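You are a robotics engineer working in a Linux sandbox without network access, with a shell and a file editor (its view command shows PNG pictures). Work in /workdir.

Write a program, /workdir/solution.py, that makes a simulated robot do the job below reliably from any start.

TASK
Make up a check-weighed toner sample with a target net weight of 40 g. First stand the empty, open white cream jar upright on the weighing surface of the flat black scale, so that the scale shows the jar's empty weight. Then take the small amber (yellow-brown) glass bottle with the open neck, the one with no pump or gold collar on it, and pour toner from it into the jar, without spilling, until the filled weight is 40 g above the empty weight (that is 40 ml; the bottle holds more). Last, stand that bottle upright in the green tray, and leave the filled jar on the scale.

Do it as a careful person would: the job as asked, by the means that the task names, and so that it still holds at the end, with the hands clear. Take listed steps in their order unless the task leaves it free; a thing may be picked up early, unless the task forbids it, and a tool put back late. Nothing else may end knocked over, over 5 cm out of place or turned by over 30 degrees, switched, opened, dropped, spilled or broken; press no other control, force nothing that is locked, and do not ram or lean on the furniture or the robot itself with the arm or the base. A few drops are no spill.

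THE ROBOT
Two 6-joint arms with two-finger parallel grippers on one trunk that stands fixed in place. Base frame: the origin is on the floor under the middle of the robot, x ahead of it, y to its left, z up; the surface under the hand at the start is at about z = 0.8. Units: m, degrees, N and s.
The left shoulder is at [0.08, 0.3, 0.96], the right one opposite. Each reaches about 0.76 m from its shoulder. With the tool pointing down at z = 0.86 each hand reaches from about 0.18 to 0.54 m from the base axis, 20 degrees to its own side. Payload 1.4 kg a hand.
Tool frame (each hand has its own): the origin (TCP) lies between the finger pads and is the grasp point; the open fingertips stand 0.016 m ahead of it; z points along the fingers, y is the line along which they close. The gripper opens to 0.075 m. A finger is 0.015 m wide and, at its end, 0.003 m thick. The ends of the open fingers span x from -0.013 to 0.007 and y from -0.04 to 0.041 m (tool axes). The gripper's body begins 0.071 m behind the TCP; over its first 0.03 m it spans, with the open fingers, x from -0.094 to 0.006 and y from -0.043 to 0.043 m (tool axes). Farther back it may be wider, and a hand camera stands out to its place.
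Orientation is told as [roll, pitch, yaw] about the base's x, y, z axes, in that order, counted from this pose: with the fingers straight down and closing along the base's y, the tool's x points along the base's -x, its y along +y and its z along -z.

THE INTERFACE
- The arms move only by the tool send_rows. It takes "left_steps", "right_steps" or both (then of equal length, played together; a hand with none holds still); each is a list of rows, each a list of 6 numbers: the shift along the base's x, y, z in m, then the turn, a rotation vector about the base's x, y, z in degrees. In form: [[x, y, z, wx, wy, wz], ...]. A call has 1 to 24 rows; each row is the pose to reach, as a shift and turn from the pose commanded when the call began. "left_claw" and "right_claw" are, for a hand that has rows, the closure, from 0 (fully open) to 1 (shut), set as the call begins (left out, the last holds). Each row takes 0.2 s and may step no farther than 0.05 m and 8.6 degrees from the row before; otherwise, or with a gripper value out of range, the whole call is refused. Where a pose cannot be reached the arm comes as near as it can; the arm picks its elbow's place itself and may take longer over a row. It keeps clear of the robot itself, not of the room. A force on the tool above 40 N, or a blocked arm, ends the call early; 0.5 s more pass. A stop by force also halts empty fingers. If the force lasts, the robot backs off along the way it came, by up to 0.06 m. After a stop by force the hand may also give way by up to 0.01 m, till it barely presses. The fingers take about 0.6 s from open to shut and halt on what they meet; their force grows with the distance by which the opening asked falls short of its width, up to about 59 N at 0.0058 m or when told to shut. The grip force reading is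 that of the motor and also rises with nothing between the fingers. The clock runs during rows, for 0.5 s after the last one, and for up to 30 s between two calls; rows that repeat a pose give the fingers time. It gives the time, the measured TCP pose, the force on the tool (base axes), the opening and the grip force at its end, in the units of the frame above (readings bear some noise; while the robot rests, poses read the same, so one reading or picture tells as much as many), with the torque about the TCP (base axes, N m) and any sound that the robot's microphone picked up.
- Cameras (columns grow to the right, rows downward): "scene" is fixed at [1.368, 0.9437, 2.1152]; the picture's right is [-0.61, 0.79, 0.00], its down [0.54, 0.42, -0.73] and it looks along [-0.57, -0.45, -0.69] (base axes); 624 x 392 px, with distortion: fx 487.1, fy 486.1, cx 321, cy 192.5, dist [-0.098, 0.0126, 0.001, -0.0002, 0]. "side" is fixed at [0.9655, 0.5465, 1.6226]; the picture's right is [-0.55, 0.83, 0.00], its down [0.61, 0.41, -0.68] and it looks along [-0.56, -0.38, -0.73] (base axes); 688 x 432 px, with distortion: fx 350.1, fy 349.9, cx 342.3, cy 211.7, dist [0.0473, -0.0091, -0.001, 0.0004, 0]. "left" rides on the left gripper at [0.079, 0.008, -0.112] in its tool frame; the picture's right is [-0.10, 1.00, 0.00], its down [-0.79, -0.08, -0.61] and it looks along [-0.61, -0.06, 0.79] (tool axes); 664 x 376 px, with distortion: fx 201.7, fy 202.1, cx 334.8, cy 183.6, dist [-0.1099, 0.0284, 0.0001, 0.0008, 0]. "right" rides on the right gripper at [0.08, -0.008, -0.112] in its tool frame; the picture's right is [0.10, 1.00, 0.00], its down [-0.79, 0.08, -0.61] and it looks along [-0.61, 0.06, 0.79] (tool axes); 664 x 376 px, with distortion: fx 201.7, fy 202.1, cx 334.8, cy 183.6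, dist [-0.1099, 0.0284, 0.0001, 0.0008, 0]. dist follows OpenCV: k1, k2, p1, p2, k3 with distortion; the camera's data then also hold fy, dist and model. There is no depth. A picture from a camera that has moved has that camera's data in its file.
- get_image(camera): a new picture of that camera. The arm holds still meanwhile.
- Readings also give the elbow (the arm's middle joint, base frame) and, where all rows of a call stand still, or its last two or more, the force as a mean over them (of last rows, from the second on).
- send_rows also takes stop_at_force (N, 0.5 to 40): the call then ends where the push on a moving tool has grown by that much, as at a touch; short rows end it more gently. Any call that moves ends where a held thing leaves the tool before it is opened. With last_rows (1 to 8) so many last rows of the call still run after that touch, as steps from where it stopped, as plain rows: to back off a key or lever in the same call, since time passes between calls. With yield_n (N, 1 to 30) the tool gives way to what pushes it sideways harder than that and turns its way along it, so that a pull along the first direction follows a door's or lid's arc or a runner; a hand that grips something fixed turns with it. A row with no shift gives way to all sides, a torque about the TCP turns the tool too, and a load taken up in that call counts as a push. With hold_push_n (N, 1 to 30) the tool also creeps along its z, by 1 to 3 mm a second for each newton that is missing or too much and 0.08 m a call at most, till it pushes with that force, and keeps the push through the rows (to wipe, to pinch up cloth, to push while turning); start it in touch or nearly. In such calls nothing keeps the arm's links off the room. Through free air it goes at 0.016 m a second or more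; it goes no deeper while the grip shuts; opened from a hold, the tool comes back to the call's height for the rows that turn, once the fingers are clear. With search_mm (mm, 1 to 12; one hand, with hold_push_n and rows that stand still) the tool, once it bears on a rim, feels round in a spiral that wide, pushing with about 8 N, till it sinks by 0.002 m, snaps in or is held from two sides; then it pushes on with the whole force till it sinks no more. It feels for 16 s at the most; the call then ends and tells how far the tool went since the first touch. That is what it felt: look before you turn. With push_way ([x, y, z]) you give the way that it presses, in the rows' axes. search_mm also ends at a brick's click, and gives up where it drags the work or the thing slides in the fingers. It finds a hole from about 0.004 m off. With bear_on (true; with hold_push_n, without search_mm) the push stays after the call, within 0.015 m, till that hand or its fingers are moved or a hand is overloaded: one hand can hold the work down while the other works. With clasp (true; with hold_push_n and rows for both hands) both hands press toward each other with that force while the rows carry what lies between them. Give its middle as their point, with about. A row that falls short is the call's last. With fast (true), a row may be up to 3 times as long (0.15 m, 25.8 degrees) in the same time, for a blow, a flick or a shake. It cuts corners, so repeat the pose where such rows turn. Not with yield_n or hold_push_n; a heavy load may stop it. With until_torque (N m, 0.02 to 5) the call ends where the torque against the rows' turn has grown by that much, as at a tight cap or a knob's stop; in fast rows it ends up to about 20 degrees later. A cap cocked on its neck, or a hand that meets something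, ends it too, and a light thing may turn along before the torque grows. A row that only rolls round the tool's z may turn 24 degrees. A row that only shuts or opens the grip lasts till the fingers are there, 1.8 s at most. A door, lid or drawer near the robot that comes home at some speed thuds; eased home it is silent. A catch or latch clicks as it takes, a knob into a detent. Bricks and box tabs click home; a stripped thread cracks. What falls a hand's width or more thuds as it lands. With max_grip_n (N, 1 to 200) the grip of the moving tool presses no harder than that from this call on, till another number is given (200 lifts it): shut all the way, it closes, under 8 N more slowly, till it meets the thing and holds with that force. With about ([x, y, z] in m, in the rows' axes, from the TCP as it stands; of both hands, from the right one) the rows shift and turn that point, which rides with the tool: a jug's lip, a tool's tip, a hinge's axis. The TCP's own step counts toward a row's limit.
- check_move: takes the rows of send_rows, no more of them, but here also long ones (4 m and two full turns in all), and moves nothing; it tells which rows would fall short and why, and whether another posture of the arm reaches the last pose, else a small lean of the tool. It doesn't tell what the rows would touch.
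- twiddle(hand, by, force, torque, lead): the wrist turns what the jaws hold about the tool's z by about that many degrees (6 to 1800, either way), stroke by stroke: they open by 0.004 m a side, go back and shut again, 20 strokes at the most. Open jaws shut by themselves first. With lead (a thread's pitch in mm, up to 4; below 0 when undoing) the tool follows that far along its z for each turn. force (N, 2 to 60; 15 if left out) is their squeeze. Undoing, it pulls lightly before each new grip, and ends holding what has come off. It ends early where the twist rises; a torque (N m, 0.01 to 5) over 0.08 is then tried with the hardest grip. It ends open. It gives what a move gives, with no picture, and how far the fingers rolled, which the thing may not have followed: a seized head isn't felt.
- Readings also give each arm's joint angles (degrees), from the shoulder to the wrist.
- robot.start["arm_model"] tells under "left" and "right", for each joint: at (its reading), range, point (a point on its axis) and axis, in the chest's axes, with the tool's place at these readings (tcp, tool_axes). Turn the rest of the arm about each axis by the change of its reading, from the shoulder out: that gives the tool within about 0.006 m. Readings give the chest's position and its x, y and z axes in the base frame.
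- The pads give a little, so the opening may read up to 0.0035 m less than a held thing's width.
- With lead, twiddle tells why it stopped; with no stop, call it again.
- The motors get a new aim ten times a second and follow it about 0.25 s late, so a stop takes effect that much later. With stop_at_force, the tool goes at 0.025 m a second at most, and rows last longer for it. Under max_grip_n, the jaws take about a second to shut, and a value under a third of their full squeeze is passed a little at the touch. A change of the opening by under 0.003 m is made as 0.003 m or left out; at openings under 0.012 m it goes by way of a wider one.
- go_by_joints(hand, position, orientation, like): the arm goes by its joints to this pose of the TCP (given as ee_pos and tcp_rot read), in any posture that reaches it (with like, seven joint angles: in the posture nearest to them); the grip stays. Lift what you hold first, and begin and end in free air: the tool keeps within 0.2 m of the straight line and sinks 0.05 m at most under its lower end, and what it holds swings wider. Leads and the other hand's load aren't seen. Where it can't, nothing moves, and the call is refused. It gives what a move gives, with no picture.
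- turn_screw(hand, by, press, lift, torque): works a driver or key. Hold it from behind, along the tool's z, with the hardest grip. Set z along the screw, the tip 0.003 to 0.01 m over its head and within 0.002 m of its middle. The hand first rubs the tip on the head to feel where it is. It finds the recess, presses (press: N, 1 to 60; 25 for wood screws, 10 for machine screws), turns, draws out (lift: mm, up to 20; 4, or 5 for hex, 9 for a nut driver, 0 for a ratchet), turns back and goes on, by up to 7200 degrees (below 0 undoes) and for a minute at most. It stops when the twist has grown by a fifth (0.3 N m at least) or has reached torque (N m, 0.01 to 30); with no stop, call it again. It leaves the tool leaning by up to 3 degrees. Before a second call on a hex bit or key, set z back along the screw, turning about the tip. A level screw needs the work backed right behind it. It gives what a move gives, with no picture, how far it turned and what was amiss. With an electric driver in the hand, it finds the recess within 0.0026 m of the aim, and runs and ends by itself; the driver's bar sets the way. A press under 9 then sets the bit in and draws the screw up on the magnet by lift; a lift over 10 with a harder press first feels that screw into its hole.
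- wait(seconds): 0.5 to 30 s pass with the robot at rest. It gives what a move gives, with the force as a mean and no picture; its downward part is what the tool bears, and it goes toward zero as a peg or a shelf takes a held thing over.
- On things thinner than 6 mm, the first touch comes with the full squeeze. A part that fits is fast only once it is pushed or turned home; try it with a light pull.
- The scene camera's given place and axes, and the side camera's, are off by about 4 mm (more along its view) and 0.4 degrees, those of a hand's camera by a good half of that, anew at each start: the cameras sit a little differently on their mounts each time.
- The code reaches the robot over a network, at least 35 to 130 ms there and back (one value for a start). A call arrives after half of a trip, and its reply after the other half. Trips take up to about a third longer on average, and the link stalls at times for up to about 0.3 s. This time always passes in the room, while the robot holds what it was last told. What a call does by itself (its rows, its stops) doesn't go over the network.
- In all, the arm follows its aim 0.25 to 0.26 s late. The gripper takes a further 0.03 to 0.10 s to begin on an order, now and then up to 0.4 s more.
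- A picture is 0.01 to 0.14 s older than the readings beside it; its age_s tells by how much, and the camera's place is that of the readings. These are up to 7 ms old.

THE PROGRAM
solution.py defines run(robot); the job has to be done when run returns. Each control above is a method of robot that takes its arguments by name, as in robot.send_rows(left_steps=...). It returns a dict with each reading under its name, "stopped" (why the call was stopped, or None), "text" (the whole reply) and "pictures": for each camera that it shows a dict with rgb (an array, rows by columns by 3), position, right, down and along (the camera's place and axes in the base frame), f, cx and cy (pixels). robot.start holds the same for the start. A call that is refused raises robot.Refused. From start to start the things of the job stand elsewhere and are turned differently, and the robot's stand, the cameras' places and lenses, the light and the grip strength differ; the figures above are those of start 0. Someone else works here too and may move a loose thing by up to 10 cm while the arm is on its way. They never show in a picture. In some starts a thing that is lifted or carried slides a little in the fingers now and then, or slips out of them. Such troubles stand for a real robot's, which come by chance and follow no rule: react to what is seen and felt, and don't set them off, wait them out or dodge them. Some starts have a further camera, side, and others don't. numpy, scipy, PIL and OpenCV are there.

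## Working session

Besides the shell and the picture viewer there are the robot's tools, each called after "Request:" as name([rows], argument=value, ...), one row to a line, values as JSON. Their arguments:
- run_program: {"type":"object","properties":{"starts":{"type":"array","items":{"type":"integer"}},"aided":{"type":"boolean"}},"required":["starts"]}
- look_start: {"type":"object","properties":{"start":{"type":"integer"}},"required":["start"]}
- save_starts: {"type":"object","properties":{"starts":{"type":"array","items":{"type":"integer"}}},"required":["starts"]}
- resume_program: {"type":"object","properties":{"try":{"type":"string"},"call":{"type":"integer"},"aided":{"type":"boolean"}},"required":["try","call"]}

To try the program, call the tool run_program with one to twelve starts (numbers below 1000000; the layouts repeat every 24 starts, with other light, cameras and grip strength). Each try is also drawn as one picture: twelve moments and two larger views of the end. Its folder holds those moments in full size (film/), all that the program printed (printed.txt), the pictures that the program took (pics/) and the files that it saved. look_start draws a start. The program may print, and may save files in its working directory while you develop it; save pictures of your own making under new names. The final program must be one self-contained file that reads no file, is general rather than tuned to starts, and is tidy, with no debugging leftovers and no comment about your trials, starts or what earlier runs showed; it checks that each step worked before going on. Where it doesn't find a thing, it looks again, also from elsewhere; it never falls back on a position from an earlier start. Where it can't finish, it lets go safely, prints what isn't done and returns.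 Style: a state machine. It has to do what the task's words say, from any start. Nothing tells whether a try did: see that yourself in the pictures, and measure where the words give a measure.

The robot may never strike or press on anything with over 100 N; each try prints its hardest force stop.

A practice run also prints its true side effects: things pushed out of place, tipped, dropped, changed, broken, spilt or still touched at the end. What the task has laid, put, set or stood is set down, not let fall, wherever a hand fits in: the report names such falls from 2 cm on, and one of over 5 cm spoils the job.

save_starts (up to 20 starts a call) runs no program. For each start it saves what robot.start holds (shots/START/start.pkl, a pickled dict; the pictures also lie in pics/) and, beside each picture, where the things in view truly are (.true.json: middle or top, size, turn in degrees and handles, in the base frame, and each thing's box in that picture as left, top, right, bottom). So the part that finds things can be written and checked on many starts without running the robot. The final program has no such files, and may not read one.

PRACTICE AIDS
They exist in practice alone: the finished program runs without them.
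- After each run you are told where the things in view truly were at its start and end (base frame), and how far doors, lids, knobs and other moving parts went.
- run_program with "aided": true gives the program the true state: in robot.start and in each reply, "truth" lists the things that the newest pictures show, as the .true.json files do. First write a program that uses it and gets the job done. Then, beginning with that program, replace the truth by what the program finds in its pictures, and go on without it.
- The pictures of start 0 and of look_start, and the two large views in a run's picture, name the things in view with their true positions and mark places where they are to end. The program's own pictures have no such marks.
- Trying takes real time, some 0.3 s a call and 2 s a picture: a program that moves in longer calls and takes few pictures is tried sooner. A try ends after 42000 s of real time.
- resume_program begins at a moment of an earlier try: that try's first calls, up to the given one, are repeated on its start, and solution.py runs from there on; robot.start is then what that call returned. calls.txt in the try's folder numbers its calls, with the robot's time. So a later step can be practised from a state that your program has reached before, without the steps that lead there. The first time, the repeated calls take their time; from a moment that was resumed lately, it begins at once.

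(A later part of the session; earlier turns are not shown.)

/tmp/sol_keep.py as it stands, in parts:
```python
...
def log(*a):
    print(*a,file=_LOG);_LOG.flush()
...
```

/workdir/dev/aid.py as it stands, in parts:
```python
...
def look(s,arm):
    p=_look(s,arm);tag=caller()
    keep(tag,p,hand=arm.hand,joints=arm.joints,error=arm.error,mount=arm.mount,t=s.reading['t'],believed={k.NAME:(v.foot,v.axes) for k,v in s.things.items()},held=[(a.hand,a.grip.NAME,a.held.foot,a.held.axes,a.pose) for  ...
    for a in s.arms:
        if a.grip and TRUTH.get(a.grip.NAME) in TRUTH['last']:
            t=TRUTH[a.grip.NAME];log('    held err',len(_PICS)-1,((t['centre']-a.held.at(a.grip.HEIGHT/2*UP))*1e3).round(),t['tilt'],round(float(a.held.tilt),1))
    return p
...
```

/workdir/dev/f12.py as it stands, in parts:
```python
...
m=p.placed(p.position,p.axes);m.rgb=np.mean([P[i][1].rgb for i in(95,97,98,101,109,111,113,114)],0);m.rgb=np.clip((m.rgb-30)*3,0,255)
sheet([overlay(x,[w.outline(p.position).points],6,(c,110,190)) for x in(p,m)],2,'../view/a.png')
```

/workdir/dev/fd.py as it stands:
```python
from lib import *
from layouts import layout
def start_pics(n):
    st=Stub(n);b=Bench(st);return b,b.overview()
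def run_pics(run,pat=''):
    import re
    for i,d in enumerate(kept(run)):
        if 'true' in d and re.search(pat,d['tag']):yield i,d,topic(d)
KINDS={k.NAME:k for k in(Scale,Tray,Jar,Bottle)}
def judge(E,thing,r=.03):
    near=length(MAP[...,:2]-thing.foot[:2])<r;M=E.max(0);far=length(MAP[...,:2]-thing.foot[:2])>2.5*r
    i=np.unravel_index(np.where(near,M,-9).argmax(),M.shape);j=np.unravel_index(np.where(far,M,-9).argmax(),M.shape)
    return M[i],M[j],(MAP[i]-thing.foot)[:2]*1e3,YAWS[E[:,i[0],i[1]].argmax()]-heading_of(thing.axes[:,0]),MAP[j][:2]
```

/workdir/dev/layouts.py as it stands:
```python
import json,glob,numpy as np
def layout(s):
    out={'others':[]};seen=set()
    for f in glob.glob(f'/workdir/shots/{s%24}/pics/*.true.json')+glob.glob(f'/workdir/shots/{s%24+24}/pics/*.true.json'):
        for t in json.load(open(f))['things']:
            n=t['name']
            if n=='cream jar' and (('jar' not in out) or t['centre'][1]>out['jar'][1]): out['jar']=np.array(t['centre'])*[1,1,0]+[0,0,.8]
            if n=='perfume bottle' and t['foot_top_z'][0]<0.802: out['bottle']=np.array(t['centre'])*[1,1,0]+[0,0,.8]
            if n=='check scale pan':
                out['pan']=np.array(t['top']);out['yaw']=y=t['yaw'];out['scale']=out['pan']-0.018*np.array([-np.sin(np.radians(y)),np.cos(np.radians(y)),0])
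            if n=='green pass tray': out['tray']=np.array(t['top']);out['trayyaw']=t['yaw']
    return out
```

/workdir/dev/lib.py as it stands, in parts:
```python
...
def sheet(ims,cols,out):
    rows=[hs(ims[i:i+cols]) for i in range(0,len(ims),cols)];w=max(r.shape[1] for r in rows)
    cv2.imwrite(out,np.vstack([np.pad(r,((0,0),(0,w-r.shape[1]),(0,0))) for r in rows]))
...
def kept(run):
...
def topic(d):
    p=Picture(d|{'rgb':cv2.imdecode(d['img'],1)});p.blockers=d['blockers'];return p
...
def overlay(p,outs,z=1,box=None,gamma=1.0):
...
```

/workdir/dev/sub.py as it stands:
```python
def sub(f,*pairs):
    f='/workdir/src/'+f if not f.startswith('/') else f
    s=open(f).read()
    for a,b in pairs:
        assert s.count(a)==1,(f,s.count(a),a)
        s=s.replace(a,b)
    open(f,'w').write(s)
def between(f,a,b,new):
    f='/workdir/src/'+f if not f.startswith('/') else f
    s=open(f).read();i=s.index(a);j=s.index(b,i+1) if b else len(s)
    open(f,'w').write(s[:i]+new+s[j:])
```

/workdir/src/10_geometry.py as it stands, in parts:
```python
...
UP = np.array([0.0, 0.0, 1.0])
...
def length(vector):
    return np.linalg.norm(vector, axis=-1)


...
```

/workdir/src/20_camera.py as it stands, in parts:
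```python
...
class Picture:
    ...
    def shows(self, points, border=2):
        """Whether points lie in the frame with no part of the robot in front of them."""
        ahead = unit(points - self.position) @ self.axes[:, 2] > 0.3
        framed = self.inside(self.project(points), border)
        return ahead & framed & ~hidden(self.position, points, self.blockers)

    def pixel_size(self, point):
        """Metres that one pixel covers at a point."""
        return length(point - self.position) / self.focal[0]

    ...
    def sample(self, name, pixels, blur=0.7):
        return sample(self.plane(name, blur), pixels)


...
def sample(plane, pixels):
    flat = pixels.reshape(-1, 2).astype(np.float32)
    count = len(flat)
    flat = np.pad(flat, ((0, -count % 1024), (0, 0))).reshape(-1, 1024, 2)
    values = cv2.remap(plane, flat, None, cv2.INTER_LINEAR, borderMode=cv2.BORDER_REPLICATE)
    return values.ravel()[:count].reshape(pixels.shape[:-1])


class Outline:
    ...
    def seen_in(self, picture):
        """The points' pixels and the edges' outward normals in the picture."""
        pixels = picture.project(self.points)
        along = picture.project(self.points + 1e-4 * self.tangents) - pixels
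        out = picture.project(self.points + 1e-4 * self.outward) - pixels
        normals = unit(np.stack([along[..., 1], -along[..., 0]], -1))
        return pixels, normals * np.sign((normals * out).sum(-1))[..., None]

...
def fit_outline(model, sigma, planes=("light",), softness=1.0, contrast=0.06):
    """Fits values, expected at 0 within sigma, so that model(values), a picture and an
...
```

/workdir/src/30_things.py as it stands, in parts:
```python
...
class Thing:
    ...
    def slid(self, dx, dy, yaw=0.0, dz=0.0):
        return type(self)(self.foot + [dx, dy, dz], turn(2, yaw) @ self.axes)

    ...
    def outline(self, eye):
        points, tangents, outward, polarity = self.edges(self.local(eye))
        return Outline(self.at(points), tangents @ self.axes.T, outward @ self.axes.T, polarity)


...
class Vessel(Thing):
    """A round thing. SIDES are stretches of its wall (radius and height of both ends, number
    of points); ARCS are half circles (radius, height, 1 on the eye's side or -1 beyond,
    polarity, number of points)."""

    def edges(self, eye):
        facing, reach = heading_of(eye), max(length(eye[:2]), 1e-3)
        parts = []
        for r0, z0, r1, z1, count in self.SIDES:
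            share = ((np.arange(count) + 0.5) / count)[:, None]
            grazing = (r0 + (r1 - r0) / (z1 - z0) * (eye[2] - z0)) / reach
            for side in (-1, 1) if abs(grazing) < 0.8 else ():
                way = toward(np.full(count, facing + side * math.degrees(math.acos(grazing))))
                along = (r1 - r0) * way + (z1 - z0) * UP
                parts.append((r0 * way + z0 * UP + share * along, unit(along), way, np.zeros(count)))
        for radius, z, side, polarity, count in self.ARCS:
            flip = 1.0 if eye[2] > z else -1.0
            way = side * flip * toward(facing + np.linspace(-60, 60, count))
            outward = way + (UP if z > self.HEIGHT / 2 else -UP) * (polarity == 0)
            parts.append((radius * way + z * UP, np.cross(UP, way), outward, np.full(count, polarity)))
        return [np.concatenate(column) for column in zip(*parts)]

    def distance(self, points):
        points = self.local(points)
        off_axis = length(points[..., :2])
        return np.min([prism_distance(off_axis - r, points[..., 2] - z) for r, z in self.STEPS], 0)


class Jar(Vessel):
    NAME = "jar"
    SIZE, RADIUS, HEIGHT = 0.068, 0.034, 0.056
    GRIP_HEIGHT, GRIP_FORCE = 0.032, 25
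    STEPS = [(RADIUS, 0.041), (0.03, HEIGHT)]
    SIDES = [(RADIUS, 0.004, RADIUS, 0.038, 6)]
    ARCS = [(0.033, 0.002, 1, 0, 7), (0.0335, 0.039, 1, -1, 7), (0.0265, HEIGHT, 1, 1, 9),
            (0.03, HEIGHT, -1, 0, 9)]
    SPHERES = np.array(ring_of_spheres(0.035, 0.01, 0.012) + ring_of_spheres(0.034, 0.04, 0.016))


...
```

Request:
run_program(starts=[24,27,29,30,33,40], aided=true)

```text
start 24: the program ran to its end; ended at 170 s after 162 calls; force stops 0; side effects: none; picture: runs/014_start24/film.png
truly, at the start (base frame, m): cream jar middle [0.33, -0.179, 0.828], turned -165.0 degrees; check scale pan top [0.43, 0.145, 0.818], turned -95.0 degrees; perfume bottle middle [0.366, 0.388, 0.844], turned 100.0 degrees; green pass tray top [0.731, 0.15, 0.804], turned 70.0 degrees; check scale middle [0.412, 0.146, 0.809], turned -95.0 degrees; perfume bottle middle [0.559, -0.31, 0.848], turned 67.0 degrees; perfume bottle middle [0.547, -0.429, 0.848], turned 47.0 degrees; check scale tare button middle [0.321, 0.1, 0.819], slid to -0.0 (shut 0.0, open 0.002); bottle tray middle [0.593, -0.373, 0.817], turned -95.0 degrees; bottle collar middle [0.578, -0.166, 0.892], turned -125.0 degrees; crimped bottle middle [0.578, -0.166, 0.851], turned -125.0 degrees; perfume bottle middle [0.639, -0.317, 0.848], turned 172.0 degrees; perfume bottle middle [0.627, -0.437, 0.848], turned 110.0 degrees; jar lid middle [0.523, -0.577, 0.851], turned 55.0 degrees; collar tray middle [0.619, -0.104, 0.817], turned -95.0 degrees; cream jar middle [0.523, -0.577, 0.828], turned 55.0 degrees
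truly, at the end (base frame, m): cream jar middle [0.44, 0.139, 0.846], turned -128.0 degrees; check scale pan top [0.43, 0.145, 0.818], turned -95.0 degrees; perfume bottle middle [0.366, 0.388, 0.844], turned 100.0 degrees; green pass tray top [0.731, 0.15, 0.804], turned 70.0 degrees; jar lid middle [0.523, -0.577, 0.851], turned 55.0 degrees; cream jar middle [0.523, -0.577, 0.828], turned 55.0 degrees; perfume bottle middle [0.547, -0.429, 0.848], turned 47.0 degrees; perfume bottle middle [0.559, -0.31, 0.848], turned 67.0 degrees; perfume bottle middle [0.627, -0.437, 0.848], turned 110.0 degrees; bottle tray middle [0.593, -0.373, 0.817], turned -95.0 degrees; cream jar middle [0.602, -0.701, 0.828], turned -47.0 degrees; check scale middle [0.412, 0.146, 0.809], turned -95.0 degrees; perfume bottle middle [0.639, -0.317, 0.848], turned 172.0 degrees
truly, parts that move: check scale tare button slides from 0 (shut) to 2 (open) mm: -0 at the start, -0 to -0 on the way, -0 at the end; air rinser power switch turns from 0 (shut) to 90 (open) degrees: 90 at the start, 90 to 90 on the way, 90 at the end
The empty jar weighs 40 g.
pick_bottle: the left arm has no safe way to take the bottle
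pick_bottle: the left arm has no safe way to take the bottle
pick_bottle: the left arm has no safe way to take the bottle
pick_bottle: the left arm has no safe way to take the bottle
pick_bottle: the left arm has no safe way to take the bottle
pick_bottle: the left arm has no safe way to take the bottle
pick_bottle: the left arm has no safe way to take the bottle
Not done: pouring 40 g (the jar holds 0 g); standing the bottle in the tray

start 27: the program ran to its end; ended at 240 s after 194 calls; force stops 0; side effects: none; picture: runs/014_start27/film.png
truly, at the start (base frame, m): cream jar middle [0.373, -0.13, 0.828], turned 21.0 degrees; check scale pan top [0.501, 0.095, 0.818], turned -92.0 degrees; perfume bottle middle [0.424, 0.402, 0.844], turned -110.0 degrees; green pass tray top [0.764, 0.112, 0.804], turned 6.0 degrees; check scale middle [0.483, 0.095, 0.809], turned -92.0 degrees; check scale tare button middle [0.395, 0.043, 0.819], slid to -0.0 (shut 0.0, open 0.002); perfume bottle middle [0.659, -0.351, 0.848], turned 71.0 degrees; bottle collar middle [0.669, -0.206, 0.892], turned -121.0 degrees; crimped bottle middle [0.669, -0.206, 0.851], turned -121.0 degrees; perfume bottle middle [0.655, -0.471, 0.848], turned 51.0 degrees; bottle tray middle [0.697, -0.412, 0.817], turned -92.0 degrees; perfume bottle middle [0.739, -0.353, 0.848], turned 176.0 degrees; collar tray middle [0.706, -0.142, 0.817], turned -92.0 degrees; bottle collar middle [0.673, -0.076, 0.892], turned -174.0 degrees; crimped bottle middle [0.673, -0.076, 0.851], turned -174.0 degrees; wiping cloth middle [0.757, 0.377, 0.801], its own corners [[0.805, 0.476, 0.801], [0.804, 0.475, 0.803], [0.795, 0.278, 0.803], [0.797, 0.276, 0.801]], 54% lying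 open
truly, at the end (base frame, m): cream jar middle [0.507, 0.099, 0.846], turned 26.0 degrees; check scale pan top [0.501, 0.095, 0.818], turned -92.0 degrees; perfume bottle middle [0.424, 0.402, 0.844], turned -110.0 degrees; green pass tray top [0.764, 0.112, 0.804], turned 6.0 degrees; check scale middle [0.483, 0.095, 0.809], turned -92.0 degrees; wiping cloth middle [0.757, 0.377, 0.801], its own corners [[0.805, 0.476, 0.801], [0.804, 0.475, 0.803], [0.795, 0.278, 0.803], [0.797, 0.276, 0.801]], 54% lying open; check scale tare button middle [0.395, 0.043, 0.819], slid to -0.0 (shut 0.0, open 0.002); jar lid middle [0.641, -0.62, 0.851], turned 59.0 degrees; perfume bottle middle [0.655, -0.471, 0.848], turned 51.0 degrees; cream jar middle [0.641, -0.62, 0.828], turned 59.0 degrees; perfume bottle middle [0.659, -0.351, 0.848], turned 71.0 degrees; pass tray middle [0.764, 0.112, 0.817], turned 6.0 degrees
truly, parts that move: check scale tare button slides from 0 (shut) to 2 (open) mm: -0 at the start, -0 to -0 on the way, -0 at the end
pick_jar: the jar is not seen where it was
The empty jar weighs 40 g.
pick_bottle: the bottle is not seen where it was
dry end

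start 29: the program ran to its end; ended at 173 s after 172 calls; force stops 0; side effects: none; picture: runs/014_start29/film.png
truly, at the start (base frame, m): cream jar middle [0.401, -0.446, 0.828], turned -69.0 degrees; check scale pan top [0.468, -0.102, 0.818], turned -96.0 degrees; perfume bottle middle [0.522, 0.146, 0.844], turned 141.0 degrees; green pass tray top [0.75, -0.083, 0.804], turned -152.0 degrees; check scale tare button middle [0.358, -0.146, 0.819], slid to -0.0 (shut 0.0, open 0.002); check scale middle [0.45, -0.1, 0.809], turned -96.0 degrees; bottle collar middle [0.627, -0.284, 0.892], turned -178.0 degrees; crimped bottle middle [0.627, -0.284, 0.851], turned -178.0 degrees; bottle collar middle [0.614, -0.413, 0.892], turned -125.0 degrees; crimped bottle middle [0.614, -0.413, 0.851], turned -125.0 degrees; collar tray middle [0.655, -0.352, 0.817], turned -96.0 degrees; bottle collar middle [0.69, -0.356, 0.892], turned -20.0 degrees; crimped bottle middle [0.69, -0.356, 0.851], turned -20.0 degrees; perfume bottle middle [0.594, -0.557, 0.848], turned 67.0 degrees; wiping cloth middle [0.742, 0.162, 0.801], its own corners [[0.798, 0.257, 0.801], [0.797, 0.257, 0.803], [0.774, 0.06, 0.803], [0.776, 0.059, 0.801]], 54% lying open; perfume bottle middle [0.674, -0.565, 0.848], turned 172.0 degrees
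truly, at the end (base frame, m): cream jar middle [0.474, -0.099, 0.846], turned 9.0 degrees; check scale pan top [0.468, -0.102, 0.818], turned -96.0 degrees; perfume bottle middle [0.522, 0.146, 0.844], turned 141.0 degrees; green pass tray top [0.75, -0.083, 0.804], turned -152.0 degrees; wiping cloth middle [0.742, 0.162, 0.801], its own corners [[0.798, 0.257, 0.801], [0.797, 0.257, 0.803], [0.774, 0.06, 0.803], [0.776, 0.059, 0.801]], 54% lying open; check scale middle [0.45, -0.1, 0.809], turned -96.0 degrees; pass tray middle [0.75, -0.083, 0.817], turned -152.0 degrees; check scale tare button middle [0.358, -0.146, 0.819], slid to -0.0 (shut 0.0, open 0.002); crimped bottle middle [0.627, -0.284, 0.851], turned -178.0 degrees; bottle collar middle [0.627, -0.284, 0.892], turned -178.0 degrees
truly, parts that move: check scale tare button slides from 0 (shut) to 2 (open) mm: -0 at the start, -0 to -0 on the way, -0 at the end
pick_jar: the jar is not seen where it was
The empty jar weighs 40 g.
dry end

start 30: the program ran to its end; ended at 173 s after 148 calls; force stops 0; side effects: none; picture: runs/014_start30/film.png
truly, at the start (base frame, m): cream jar middle [0.651, -0.236, 0.828], turned 9.0 degrees; check scale pan top [0.613, -0.043, 0.818], turned -51.0 degrees; perfume bottle middle [0.43, 0.262, 0.844], turned 20.0 degrees; green pass tray top [0.746, 0.163, 0.804], turned -135.0 degrees; check scale tare button middle [0.567, -0.152, 0.819], slid to -0.0 (shut 0.0, open 0.002); check scale middle [0.599, -0.055, 0.809], turned -51.0 degrees; wiping cloth middle [0.619, 0.338, 0.801], its own corners [[0.591, 0.444, 0.801], [0.59, 0.443, 0.803], [0.713, 0.288, 0.803], [0.716, 0.289, 0.801]], 54% lying open
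truly, at the end (base frame, m): cream jar middle [0.585, -0.039, 0.846], turned 29.0 degrees; check scale pan top [0.613, -0.043, 0.818], turned -51.0 degrees; perfume bottle middle [0.43, 0.262, 0.844], turned 20.0 degrees; green pass tray top [0.746, 0.163, 0.804], turned -135.0 degrees; wiping cloth middle [0.619, 0.338, 0.801], its own corners [[0.591, 0.444, 0.801], [0.59, 0.443, 0.803], [0.713, 0.288, 0.803], [0.716, 0.289, 0.801]], 54% lying open; pass tray middle [0.746, 0.163, 0.817], turned -135.0 degrees; check scale middle [0.599, -0.055, 0.809], turned -51.0 degrees; check scale tare button middle [0.567, -0.152, 0.819], slid to -0.0 (shut 0.0, open 0.002)
truly, parts that move: check scale tare button slides from 0 (shut) to 2 (open) mm: -0 at the start, -0 to -0 on the way, -0 at the end
The empty jar weighs 40 g.
dry end

start 33: the program ran to its end; ended at 204 s after 169 calls; force stops 0; side effects: none; picture: runs/014_start33/film.png
truly, at the start (base frame, m): cream jar middle [0.304, -0.116, 0.828], turned -54.0 degrees; check scale pan top [0.425, 0.036, 0.818], turned -96.0 degrees; perfume bottle middle [0.39, 0.358, 0.844], turned -148.0 degrees; green pass tray top [0.694, 0.045, 0.804], turned -105.0 degrees; bottle collar middle [0.573, -0.274, 0.892], turned -125.0 degrees; crimped bottle middle [0.573, -0.274, 0.851], turned -125.0 degrees; perfume bottle middle [0.554, -0.418, 0.848], turned 67.0 degrees; bottle collar middle [0.585, -0.145, 0.892], turned -177.0 degrees; collar tray middle [0.614, -0.213, 0.817], turned -96.0 degrees; crimped bottle middle [0.585, -0.145, 0.851], turned -177.0 degrees; bottle collar middle [0.649, -0.216, 0.892], turned -19.0 degrees; crimped bottle middle [0.649, -0.216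, 0.851], turned -19.0 degrees; check scale middle [0.407, 0.038, 0.809], turned -96.0 degrees; perfume bottle middle [0.634, -0.426, 0.848], turned 172.0 degrees; bottle tray middle [0.588, -0.482, 0.817], turned -96.0 degrees; perfume bottle middle [0.542, -0.538, 0.848], turned 47.0 degrees
truly, at the end (base frame, m): cream jar middle [0.432, 0.032, 0.846], turned -22.0 degrees; check scale pan top [0.425, 0.036, 0.818], turned -96.0 degrees; perfume bottle middle [0.39, 0.358, 0.844], turned -148.0 degrees; green pass tray top [0.694, 0.045, 0.804], turned -105.0 degrees; perfume bottle middle [0.542, -0.538, 0.848], turned 47.0 degrees; wiping cloth middle [0.699, 0.301, 0.801], its own corners [[0.754, 0.397, 0.801], [0.753, 0.396, 0.803], [0.731, 0.2, 0.803], [0.733, 0.198, 0.801]], 54% lying open; check scale middle [0.407, 0.038, 0.809], turned -96.0 degrees; jar lid middle [0.518, -0.686, 0.851], turned 55.0 degrees; perfume bottle middle [0.554, -0.418, 0.848], turned 67.0 degrees; cream jar middle [0.518, -0.686, 0.828], turned 55.0 degrees; bottle tray middle [0.588, -0.482, 0.817], turned -96.0 degrees; perfume bottle middle [0.622, -0.545, 0.848], turned 110.0 degrees; check scale tare button middle [0.316, -0.008, 0.819], slid to -0.0 (shut 0.0, open 0.002); bottle collar middle [0.573, -0.274, 0.892], turned -125.0 degrees; perfume bottle middle [0.634, -0.426, 0.848], turned 172.0 degrees; crimped bottle middle [0.573, -0.274, 0.851], turned -125.0 degrees
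truly, parts that move: check scale tare button slides from 0 (shut) to 2 (open) mm: -0 at the start, -0 to -0 on the way, -0 at the end; air rinser power switch turns from 0 (shut) to 90 (open) degrees: 90 at the start, 90 to 90 on the way, 90 at the end
pick_jar: the jar slipped out of the right hand
The empty jar weighs 40 g.
dry end

start 40: the program ran to its end; ended at 282 s after 209 calls; force stops 0; side effects: none; picture: runs/014_start40/film.png
truly, at the start (base frame, m): cream jar middle [0.73, -0.216, 0.828], turned 35.0 degrees; check scale pan top [0.599, 0.043, 0.818], turned -51.0 degrees; perfume bottle middle [0.335, 0.255, 0.844], turned -137.0 degrees; green pass tray top [0.755, 0.273, 0.804], turned -136.0 degrees; wiping cloth middle [0.606, 0.424, 0.801], its own corners [[0.578, 0.531, 0.801], [0.577, 0.53, 0.803], [0.7, 0.375, 0.803], [0.703, 0.375, 0.801]], 54% lying open; check scale tare button middle [0.554, -0.065, 0.819], slid to -0.0 (shut 0.0, open 0.002); check scale middle [0.586, 0.032, 0.809], turned -51.0 degrees; pass tray middle [0.755, 0.273, 0.817], turned -136.0 degrees
truly, at the end (base frame, m): cream jar middle [0.73, -0.216, 0.828], turned 35.0 degrees; check scale pan top [0.599, 0.043, 0.818], turned -51.0 degrees; perfume bottle middle [0.335, 0.255, 0.844], turned -137.0 degrees; green pass tray top [0.755, 0.273, 0.804], turned -136.0 degrees; wiping cloth middle [0.606, 0.424, 0.801], its own corners [[0.578, 0.531, 0.801], [0.577, 0.53, 0.803], [0.7, 0.375, 0.803], [0.703, 0.375, 0.801]], 54% lying open
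truly, parts that move: check scale tare button slides from 0 (shut) to 2 (open) mm: -0 at the start, -0 to -0 on the way, -0 at the end
pick_jar: the jar is not seen where it was
pick_jar: the jar is not seen where it was
pick_jar: the jar is not seen where it was
pick_jar: the jar is not seen where it was
pick_jar: the jar is not seen where it was
pick_jar: the jar is not seen where it was
pick_jar: the jar is not seen where it was
Not done: standing the jar on the scale; pouring 40 g (the jar holds 0 g); standing the bottle in the tray
```

```bash
cd /workdir && cat > dev/lg <<'E'
#!/bin/bash
# lg RUN [from-regex] [lines]
grep -v -E '^   [lr] t=.*gap=[0-9.]* *$|    read|  sight|  error|plan view|plan rise' /workdir/runs/$1/log.txt | sed -n "/${2:-.}/,\$p" | head -${3:-200} | cut -c1-170
E
chmod +x dev/lg; dev/lg 014_start24 . 60; echo; dev/lg 014_start40 . 70
```

```text
STATE clear_view 0.0
STATE find_scale 9.2
  guess scale [0.41  0.145 0.8  ] 0.58
  recognise scale 0.43 [-10. -10.   0.]
  FOUND scale 2 [0.4   0.135 0.8  ] -95 [12. 11.  0.] -95
STATE calibrate 13.5
  CHECK left hand would fall short: row 14, 15 (row 14: joint 6 at its end (1 is at the shoulder); short by 0.006 m and 157.0 degrees; another posture of the arm reaches 
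  CHECK left hand would fall short: row 14, 15 (row 14: joint 6 at its end (1 is at the shoulder); short by 0.007 m and 157.0 degrees; another posture of the arm reaches 
  CHECK left hand would fall short: row 14, 15 (row 14: joint 6 at its end (1 is at the shoulder); short by 0.007 m and 157.0 degrees; another posture of the arm reaches 
  CHECK left hand would fall short: row 14, 15 (row 14: joint 6 at its end (1 is at the shoulder); short by 0.007 m and 155.0 degrees; another posture of the arm reaches 
  CHECK left hand would fall short: row 14, 15 (row 14: joint 6 at its end (1 is at the shoulder); short by 0.008 m and 158.0 degrees; another posture of the arm reaches 
  CHECK left hand would fall short: row 14, 15 (row 14: joint 6 at its end (1 is at the shoulder); short by 0.008 m and 157.0 degrees; another posture of the arm reaches 
  CHECK left hand would fall short: row 14, 15, 16 (row 14: joint 6 at its end (1 is at the shoulder); short by 0.005 m and 155.0 degrees; another posture of the arm reac
  CHECK left hand would fall short: row 14, 15, 16 (row 14: joint 6 at its end (1 is at the shoulder); short by 0.005 m and 155.0 degrees; another posture of the arm reac
  CHECK left hand would fall short: row 14, 15, 16 (row 14: joint 6 at its end (1 is at the shoulder); short by 0.006 m and 155.0 degrees; another posture of the arm reac
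  CHECK left hand would fall short: row 14, 15, 16 (row 14: joint 6 at its end (1 is at the shoulder); short by 0.005 m and 155.0 degrees; another posture of the arm reac
  CHECK left hand would fall short: row 14, 15, 16 (row 14: joint 6 at its end (1 is at the shoulder); short by 0.007 m and 155.0 degrees; another posture of the arm reac
  CHECK left hand would fall short: row 14, 15, 16 (row 14: joint 6 at its end (1 is at the shoulder); short by 0.005 m and 156.0 degrees; another posture of the arm reac
  CHECK right hand would fall short: row 15, 16 (row 15: the arm can't take that pose from this posture; short by 0.008 m and 171.0 degrees; another posture of the arm re
  CHECK right hand would fall short: row 15, 16 (row 15: the arm can't take that pose from this posture; short by 0.009 m and 170.0 degrees; another posture of the arm re
  CHECK right hand would fall short: row 15, 16 (row 15: the arm can't take that pose from this posture; short by 0.01 m and 171.0 degrees; another posture of the arm rea
  CHECK right hand would fall short: row 15, 16 (row 15: the arm can't take that pose from this posture; short by 0.008 m and 175.0 degrees; another posture of the arm re
  CHECK right hand would fall short: row 15, 16 (row 15: the arm can't take that pose from this posture; short by 0.009 m and 170.0 degrees; another posture of the arm re
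  CHECK right hand would fall short: row 15, 16 (row 15: the arm can't take that pose from this posture; short by 0.006 m and 174.0 degrees; another posture of the arm re
  CHECK right hand would fall short: row 15 (row 15: joint 6 at its end (1 is at the shoulder); short by 0.002 m and 149.0 degrees; another posture of the arm reaches the
  CHECK right hand would fall short: row 15 (row 15: joint 6 at its end (1 is at the shoulder); short by 0.003 m and 149.0 degrees; another posture of the arm reaches the
  CHECK right hand would fall short: row 15 (row 15: joint 6 at its end (1 is at the shoulder); short by 0.002 m and 149.0 degrees; another posture of the arm reaches the
  CHECK right hand would fall short: row 15 (row 15: joint 6 at its end (1 is at the shoulder); short by 0.002 m and 149.0 degrees; another posture of the arm reaches the
  CHECK right hand would fall short: row 15 (row 15: joint 6 at its end (1 is at the shoulder); short by 0.002 m and 149.0 degrees; another posture of the arm reaches the
  CHECK right hand would fall short: row 15 (row 15: joint 6 at its end (1 is at the shoulder); short by 0.001 m and 149.0 degrees; another posture of the arm reaches the
  CHECK right hand would fall short: row 14, 15, 16 (row 14: joint 6 at its end (1 is at the shoulder); short by 0.005 m and 158.0 degrees; another posture of the arm rea
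  CHECK right hand would fall short: row 14, 15, 16 (row 14: joint 6 at its end (1 is at the shoulder); short by 0.005 m and 158.0 degrees; another posture of the arm rea
  CHECK right hand would fall short: row 14, 15, 16 (row 14: joint 6 at its end (1 is at the shoulder); short by 0.005 m and 158.0 degrees; another posture of the arm rea
  CHECK right hand would fall short: row 14, 15, 16 (row 14: joint 6 at its end (1 is at the shoulder); short by 0.005 m and 158.0 degrees; another posture of the arm rea
  CHECK right hand would fall short: row 14, 15, 16 (row 14: joint 6 at its end (1 is at the shoulder); short by 0.005 m and 158.0 degrees; another posture of the arm rea
  CHECK right hand would fall short: row 14, 15, 16 (row 14: joint 6 at its end (1 is at the shoulder); short by 0.005 m and 157.0 degrees; another posture of the arm rea
  align scene 1.0 1.0 [ 0.2  0.1  0.2 -0.  -0.1 -0.1]
  align side 1.0 0.52 [ 0.2  0.3  0.3  0.  -0.1  0. ]
STATE find_things 84.3
  guess tray [0.73  0.145 0.8  ] 0.67
  recognise tray 0.43 [10. -5.  0.]
  refit tray 0.75 0.82 [-9.8 11.9 -0.6  2.7]
  FOUND tray 19 [0.7302 0.1519 0.8027] -111 [ 1. -2. -3.] 70
  guess bottle [ 0.805 -0.07   0.8  ] 0.69
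  recognise bottle 0.22 [-15. -35.   0.]
  refit bottle 0.21 1.0 [14.6 19.  -0.   4.3]
    tint 0.39
  FOUND bottle 22 [ 0.8046 -0.086   0.8043] 180 [-439.  474.   -4.] 0
  guess jar [ 0.33  -0.175  0.8  ] 0.61
  recognise jar 0.44 [ 0. -5.  0.]
  refit jar 0.95 1.0 [-0.6 -0.1  0.   0.7]
  FOUND jar 25 [ 0.3294 -0.1801  0.8007] -180 [ 1.  1. -1.] 0
  scale err [-1.5  0.3  0. ]
STATE pick_jar 108.5
  plan take the jar left 0.0 (26, 18, 67) [60. 33. 74. 43. 88.  0.]
  refit jar 0.89 1.0 [ 1.8 -2.4 -0.   3.9]
    track err 26 [-1.2  3.4 -4.6]
  refit jar 0.86 1.0 [ 0.8  1.1 -0.   0.2]
    track err 27 [-2.   2.3 -4.8]
  refit jar 0.75 1.0 [ 0.6 -0.1 -0.  -0.6]

STATE clear_view 0.0
STATE find_scale 9.6
  guess scale [0.59  0.035 0.8  ] 0.73
  recognise scale 0.26 [5. 5. 0.]
  FOUND scale 2 [0.595 0.04  0.8  ] -45 [-9. -8.  0.] -51
STATE calibrate 14.5
  align scene 1.0 1.0 [-1.2 -0.4  0.3 -0.   0.2 -0.1]
  align side 1.0 1.0 [-1.9 -0.2  0.7  0.1  0.1 -0.2]
STATE find_things 82.7
  guess tray [0.76  0.275 0.8  ] 0.64
  recognise tray 0.42 [10.  0.  0.]
  refit tray 0.87 0.88 [-12.2  -0.8   2.9  -3.5]
  FOUND tray 19 [0.7578 0.2742 0.7965] -137 [-3. -1.  3.] -136
  guess bottle [0.335 0.25  0.8  ] 0.84
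  recognise bottle 0.48 [-5. 10.  0.]
  refit bottle 0.45 1.0 [ 7.1 -2.8 -0.  -2.3]
    tint 0.81
  FOUND bottle 22 [0.3371 0.2572 0.7977] 180 [-2. -2.  2.] 0
  guess jar [ 0.725 -0.22   0.8  ] 0.61
  recognise jar 0.59 [0. 0. 0.]
  refit jar 0.91 1.0 [ 4.1  2.  -0.   0.5]
  FOUND jar 25 [ 0.7291 -0.218   0.8005] 180 [ 1.  2. -0.] 0
  scale err [-1.2  0.4  0. ]
STATE pick_jar 104.3
  plan take the jar right 0.03 (10, 20, 59) [ 7. 38. 80.  7. 88. -1.]
  refit jar 0.89 1.0 [ 0.6 -0.5  0.   1.7]
    track err 26 [ 0.3  2.5 -2.2]
  refit jar 0.84 1.0 [-0.2 -0.5 -0.  -1.7]
    track err 27 [ 0.6  2.9 -0.4]
  refit jar 0.64 1.0 [ 0.  -1.7 -0.   0.2]
    track err 28 [ 0.5  4.6 -0.6]
  refit jar 0.39 1.0 [ 0.  -0.1  0.   2.2]
TROUBLE the jar is not seen where it was
STATE recover 115.6
STATE find_things 124.0
  guess jar [ 0.725 -0.22   0.8  ] 0.72
  recognise jar 0.61 [0. 0. 0.]
  refit jar 0.91 1.0 [3.2 0.8 0.  0.6]
  FOUND jar 32 [ 0.7282 -0.2192  0.8006] -180 [ 2.  3. -1.] 0
  scale err [-1.2  0.4  0. ]
STATE pick_jar 128.9
  plan take the jar right 0.39 (9, 9, 56) [ -5.  43.  76.   9.  55. -27.]
  refit jar 0.93 1.0 [ 1.4 -1.6  0.   0.1]
    track err 33 [ 0.4  4.8 -0.7]
  refit jar 0.7 1.0 [-0.7  3.1  0.   0.1]
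    track err 34 [ 1.1  1.7 -0.8]
  refit jar 0.34 1.0 [-0.4  0.4 -0.   5.8]
TROUBLE the jar is not seen where it was
STATE recover 138.7
STATE find_things 146.8
  guess jar [ 0.725 -0.22   0.8  ] 0.72
  recognise jar 0.54 [5. 0. 0.]
  refit jar 0.93 1.0 [-0.7  1.5  0.   1.1]
  FOUND jar 38 [ 0.7293 -0.2185  0.8011] -180 [ 1.  3. -1.] 0
  scale err [-1.2  0.4  0. ]
STATE pick_jar 151.8
  plan take the jar right 0.4 (9, 10, 54) [ 18.  43.  75.   9. 122.  25.]
  refit jar 0.61 1.0 [-1.5  1.   0.   0.4]
    track err 39 [ 2.2  1.5 -1.5]
  refit jar 0.52 1.0 [-6.1  1.   0.  -0. ]
    track err 40 [ 8.2  0.5 -1.5]
  refit jar 0.45 1.0 [ 4.7 -3.1 -0.  -2.1]
TROUBLE the jar is not seen where it was
STATE recover 160.0
STATE find_things 168.2
  guess jar [ 0.725 -0.22   0.8  ] 0.72
  recognise jar 0.58 [5. 0. 0.]
  refit jar 0.95 1.0 [-0.2  2.3  0.   0.8]
  FOUND jar 44 [ 0.7298 -0.2177  0.8008] -180 [ 0.  2. -1.] 0
  scale err [-1.2  0.4  0. ]
```

```bash
cd /workdir/dev && cat > pv.py <<'E'
# pv.py RUN:IDX[,IDX] ... : pictures with believed (red) and true (green) outlines
from fd import *
ims=[]
for a in sys.argv[1:]:
    run,ids=a.split(':');K=kept(run)
    for i in map(int,ids.split(',')):
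        d=K[i];p=topic(d)
        outs=[np.vstack([KINDS[n](*v).outline(p.position).points for n,v in d.get(k,{}).items()]+[np.zeros((0,3))]) for k in('believed','true')]
        if os.environ.get('PLAIN'):outs=[]
        im=overlay(p,[o[p.shows(o)] for o in outs if len(o)],float(os.environ.get('Z',1.2)));cv2.putText(im,f'{run} {i} {d["hand"]} {d["tag"]}',(2,12),0,.45,(0,255,255));ims.append(im)
sheet(ims,int(os.environ.get('C',2)),'../view/a.png')
E
python pv.py 014_start24:20,21,22 014_start40:28,29,35
```

```text
(no output)
```

View /workdir/view/a.png

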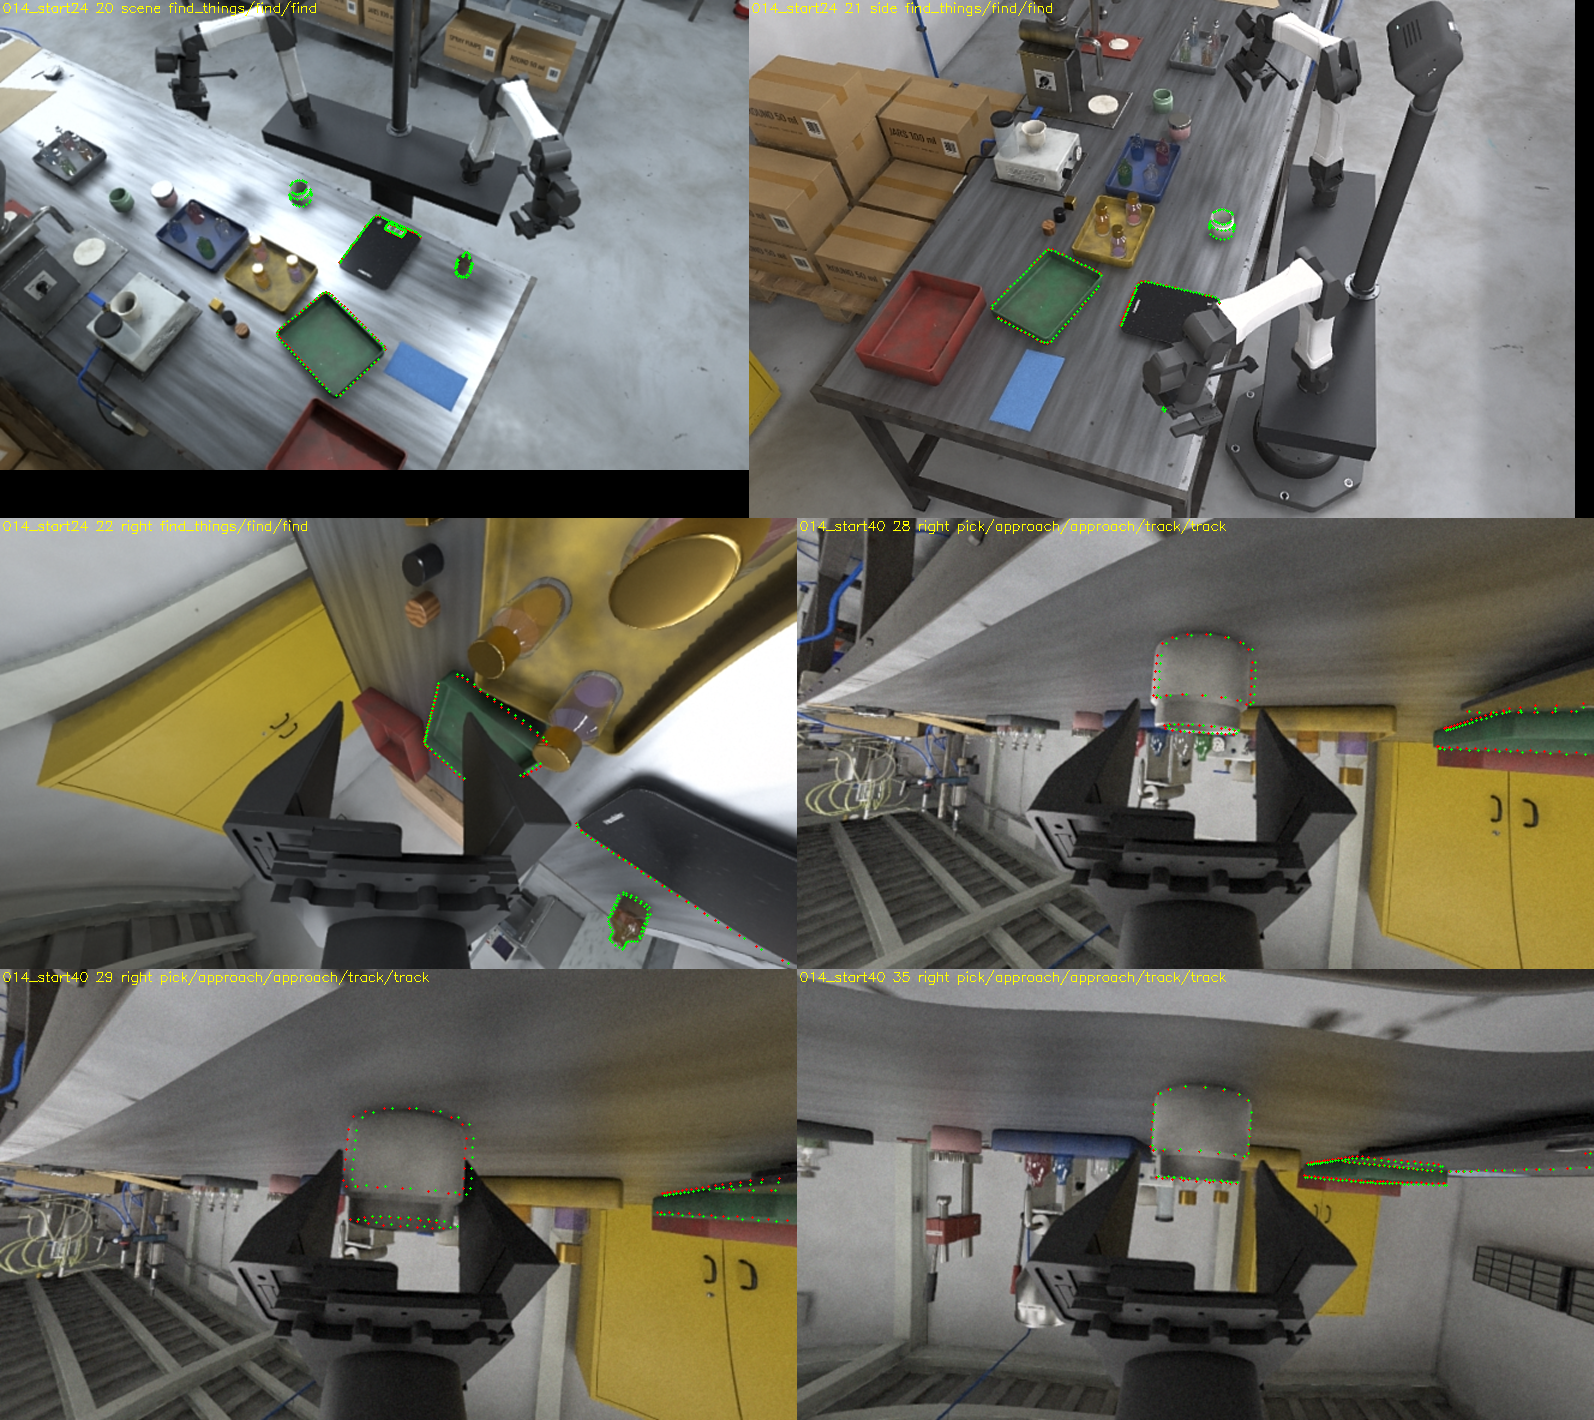

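```bash
cd /workdir/dev && python - <<'E'
from sub import *
sub('30_things.py',('''            flip = 1.0 if eye[2] > z else -1.0
''','''            if polarity and eye[2] < z + 0.12 * reach:
                continue
            flip = 1.0 if eye[2] > z else -1.0
'''),("SIDES = [(RADIUS, 0.004, RADIUS, 0.038, 6)]","SIDES = [(RADIUS, 0.004, RADIUS, 0.038, 6), (0.03, 0.047, 0.03, HEIGHT, 2)]"),
('''polarity, number of points)."""''','''polarity, number of points); those with a polarity lie inside the silhouette and show from above."""'''))
E
cat > f10.py <<'E'
import lib
from fd import *
np.set_printoptions(precision=2)
kind=KINDS[sys.argv[1]];D=[]
for run in sys.argv[2:] or sorted(os.listdir('../runs')):
    for i,d,p in run_pics(run,'track|find'):
        if kind.NAME not in d['true'] or run=='011_start21' and i>45:continue
        th=kind(*d['true'][kind.NAME]);c=th.foot+th.HEIGHT/2*UP
        if not any('centre' in t and length(t['centre']-c)<.002 for t in d['truth']):continue
        if not p.shows(c[None],40)[0] or not .09<length(c-p.position)<.3 or any(h[1]==kind.NAME for h in d.get('held',[])):continue
        D.append((run,i,p,th))
for soft in eval(os.environ.get('S','1,')):
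    R=[];neg=[]
    for run,i,p,th in D:
        for sh in((.002,-.002),(.05,.06),(0,-.075),(-.08,0),(.08,0)):
            t=th.slid(*sh);f=fit_outline(lambda v:(p,t.slid(*v).outline(p.position)),[.007,.007,1,.003],kind.PLANES,soft);t=t.slid(*f.values)
            if f.visible<.35:continue
            o=t.outline(p.position);px,n=o.seen_in(p);v=p.shows(o.points);r=.0035/p.pixel_size(t.foot)*n
            a=np.tanh((p.sample('amber',px-r,1.4)-p.sample('amber',px+r,1.4))/.1)[v].mean()
            (R if abs(sh[0])==.002 else neg).append((f.support,a,length(t.foot-th.foot)*1e3,int(run.split('start')[1])+i/1000))
    R=np.array(R);neg=np.array(neg);print('soft',soft,len(R),'err',np.percentile(R[:,2],[50,90,100]))
    for k in range(1+(kind is Bottle)):print(' pos',np.sort(R[:,k])[:8],R[np.argsort(R[:,k])[:8],3].tolist(),'median',np.median(R[:,k]).round(2),'\n neg',np.sort(neg[:,k])[-8:],np.percentile(neg[:,k],[50,90]))
E
S=1,1.5,2 python f10.py jar $(cd ../runs; ls -d 014*); S=1,1.5 python f10.py bottle $(cd ../runs; ls -d 014*); for s in 27 29 30 33; do ./lg 014_start$s | grep -E 'FOUND|TROUBLE|guess|confirm|lacks|off centre|scale err'; echo; done
```

```text
soft 1 25 err [ 4.8  11.05 14.2 ]
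 pos [0.4  0.44 0.44 0.44 0.44 0.45 0.46 0.48] [29.022, 29.05, 29.047, 30.022, 33.023, 40.022, 27.023, 27.054] median 0.54 
 neg [0.38 0.38 0.38 0.43 0.43 0.48 0.48 0.49] [0.2  0.38]
 pos [0.28 0.33 0.49 0.63 0.67 0.67 0.7  0.72] [27.05, 27.049, 27.048, 27.057, 30.042, 27.054, 33.053, 27.056] median 0.79 
 neg [0.52 0.53 0.54 0.55 0.67 0.69 0.75 0.78] [-0.02  0.46]
soft 1.5 25 err [ 6.77 12.6  18.91]
 pos [0.44 0.44 0.46 0.46 0.48 0.48 0.51 0.51] [27.054, 29.022, 30.022, 27.05, 27.053, 33.023, 29.047, 30.042] median 0.54 
 neg [0.43 0.44 0.44 0.48 0.48 0.49 0.56 0.56] [0.25 0.41]
 pos [0.28 0.31 0.51 0.63 0.67 0.68 0.69 0.72] [27.05, 27.049, 27.048, 27.057, 30.042, 27.054, 33.053, 27.056] median 0.81 
 neg [0.53 0.53 0.54 0.56 0.69 0.74 0.75 0.78] [-0.02  0.48]
  guess scale [0.48  0.105 0.8  ] 0.47
  FOUND scale 2 [0.495 0.075 0.8  ] -90 [-12.  20.   0.] -92
  guess tray [0.765 0.11  0.8  ] 0.61
  FOUND tray 20 [0.7648 0.1189 0.8039] -174 [-1. -7. -4.] 6
  guess bottle [0.425 0.405 0.8  ] 0.8
  FOUND bottle 23 [0.4286 0.4029 0.7964] -180 [-5. -1.  4.] 0
  guess jar [ 0.375 -0.13   0.8  ] 0.67
  FOUND jar 26 [ 0.373  -0.1306  0.8004] -180 [-0.  1. -0.] 0
  scale err [-2.9 -0.3  0. ]
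TROUBLE the jar is not seen where it was
  guess jar [ 0.37  -0.185  0.8  ] 0.75
  FOUND jar 31 [ 0.3672 -0.1877  0.8003] -180 [ 1.  2. -0.] 0
  scale err [-2.9 -0.3  0. ]
  off centre [-0.0004 -0.0001  0.0005]
  confirm scale [ 4. 10.  0.] 0.68 0.68
TROUBLE the bottle is not seen where it was
  guess bottle [0.425 0.405 0.8  ] 0.92
  FOUND bottle 53 [0.4291 0.4029 0.7956] -180 [-5. -1.  4.] 0
  scale err [-2.9 -0.3  0. ]

  guess scale [ 0.455 -0.105  0.8  ] 0.01
  FOUND scale 2 [ 0.435 -0.12   0.8  ] -100 [15. 20.  0.] -96
  guess tray [ 0.745 -0.085  0.8  ] 0.69
  FOUND tray 19 [ 0.7661 -0.0811  0.8016] -152 [-16.  -2.  -2.] -152
  guess bottle [0.52  0.145 0.8  ] 0.91
  FOUND bottle 22 [0.5285 0.1429 0.7919] 180 [-6.  3.  8.] 0
  guess jar [ 0.4  -0.45  0.8 ] 0.48
  FOUND jar 25 [ 0.3994 -0.4489  0.8019] 180 [ 2.  3. -2.] 0
  scale err [-2.   1.6  0. ]
TROUBLE the jar is not seen where it was
  guess jar [ 0.445 -0.405  0.8  ] 0.41
  FOUND jar 30 [ 0.4434 -0.4032  0.8017] 180 [ 2.  2. -2.] 0
  scale err [-2.   1.6  0. ]
  off centre [-0.0019  0.0004 -0.0004]
  confirm scale [3. 2. 0.] 0.38 0.38

  guess scale [ 0.6  -0.06  0.8 ] 0.65
  FOUND scale 2 [ 0.6   -0.055  0.8  ] -50 [-1. -0.  0.] -51
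  guess tray [0.75  0.165 0.8  ] 0.69
  FOUND tray 19 [0.7469 0.163  0.7988] -135 [-1. -0.  1.] -135
  guess bottle [0.435 0.26  0.8  ] 0.8
  FOUND bottle 22 [0.4438 0.2606 0.7924] -180 [-14.   1.   8.] 0
  guess jar [ 0.65 -0.24  0.8 ] 0.92
  FOUND jar 25 [ 0.6499 -0.2382  0.7992] -180 [1. 2. 1.] 0
  scale err [-1.1  1.   0. ]
  off centre [-0.0012  0.0008  0.0027]
  confirm scale [-0.  1.  0.] 0.81 0.81

  guess scale [0.41 0.04 0.8 ] 0.54
  FOUND scale 2 [0.4   0.025 0.8  ] -95 [ 7. 13.  0.] -96
  guess tray [0.7  0.04 0.8 ] 0.66
  FOUND tray 19 [0.7    0.0387 0.8014] -105 [-6.  6. -1.] -105
  guess bottle [ 0.8   -0.175  0.8  ] 0.59
  guess bottle [0.38 0.35 0.8 ] 0.35
  FOUND bottle 23 [0.3962 0.3591 0.7958] 180 [-6. -1.  4.] 0
  guess jar [ 0.305 -0.115  0.8  ] 0.69
  FOUND jar 26 [ 0.308  -0.1194  0.8004] 180 [-4.  3. -0.] 0
  scale err [-5.7  1.   0. ]
  off centre [-0.0003 -0.0021 -0.0008]
TROUBLE the jar slipped out of the right hand
  guess jar [ 0.295 -0.115  0.8  ] 0.67
  FOUND jar 33 [ 0.2982 -0.1215  0.8007] 180 [-4.  3. -1.] 0
  scale err [-5.7  1.   0. ]
  off centre [ 0.0009  0.0005 -0.0006]
  confirm scale [2. 3. 0.] 0.49 0.49
Traceback (most recent call last):
  File "/workdir/dev/f10.py", line 16, in <module>
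    t=th.slid(*sh);f=fit_outline(lambda v:(p,t.slid(*v).outline(p.position)),[.007,.007,1,.003],kind.PLANES,soft);t=t.slid(*f.values)
                     ~~~~~~~~~~~^^^^^^^^^^^^^^^^^^^^^^^^^^^^^^^^^^^^^^^^^^^^^^^^^^^^^^^^^^^^^^^^^^^^^^^^^^^^^^^^^
  File "solution_src", line 318, in fit_outline
  File "solution_src", line 309, in linearised
ValueError: operands could not be broadcast together with shapes (32,2) (39,2) 
```

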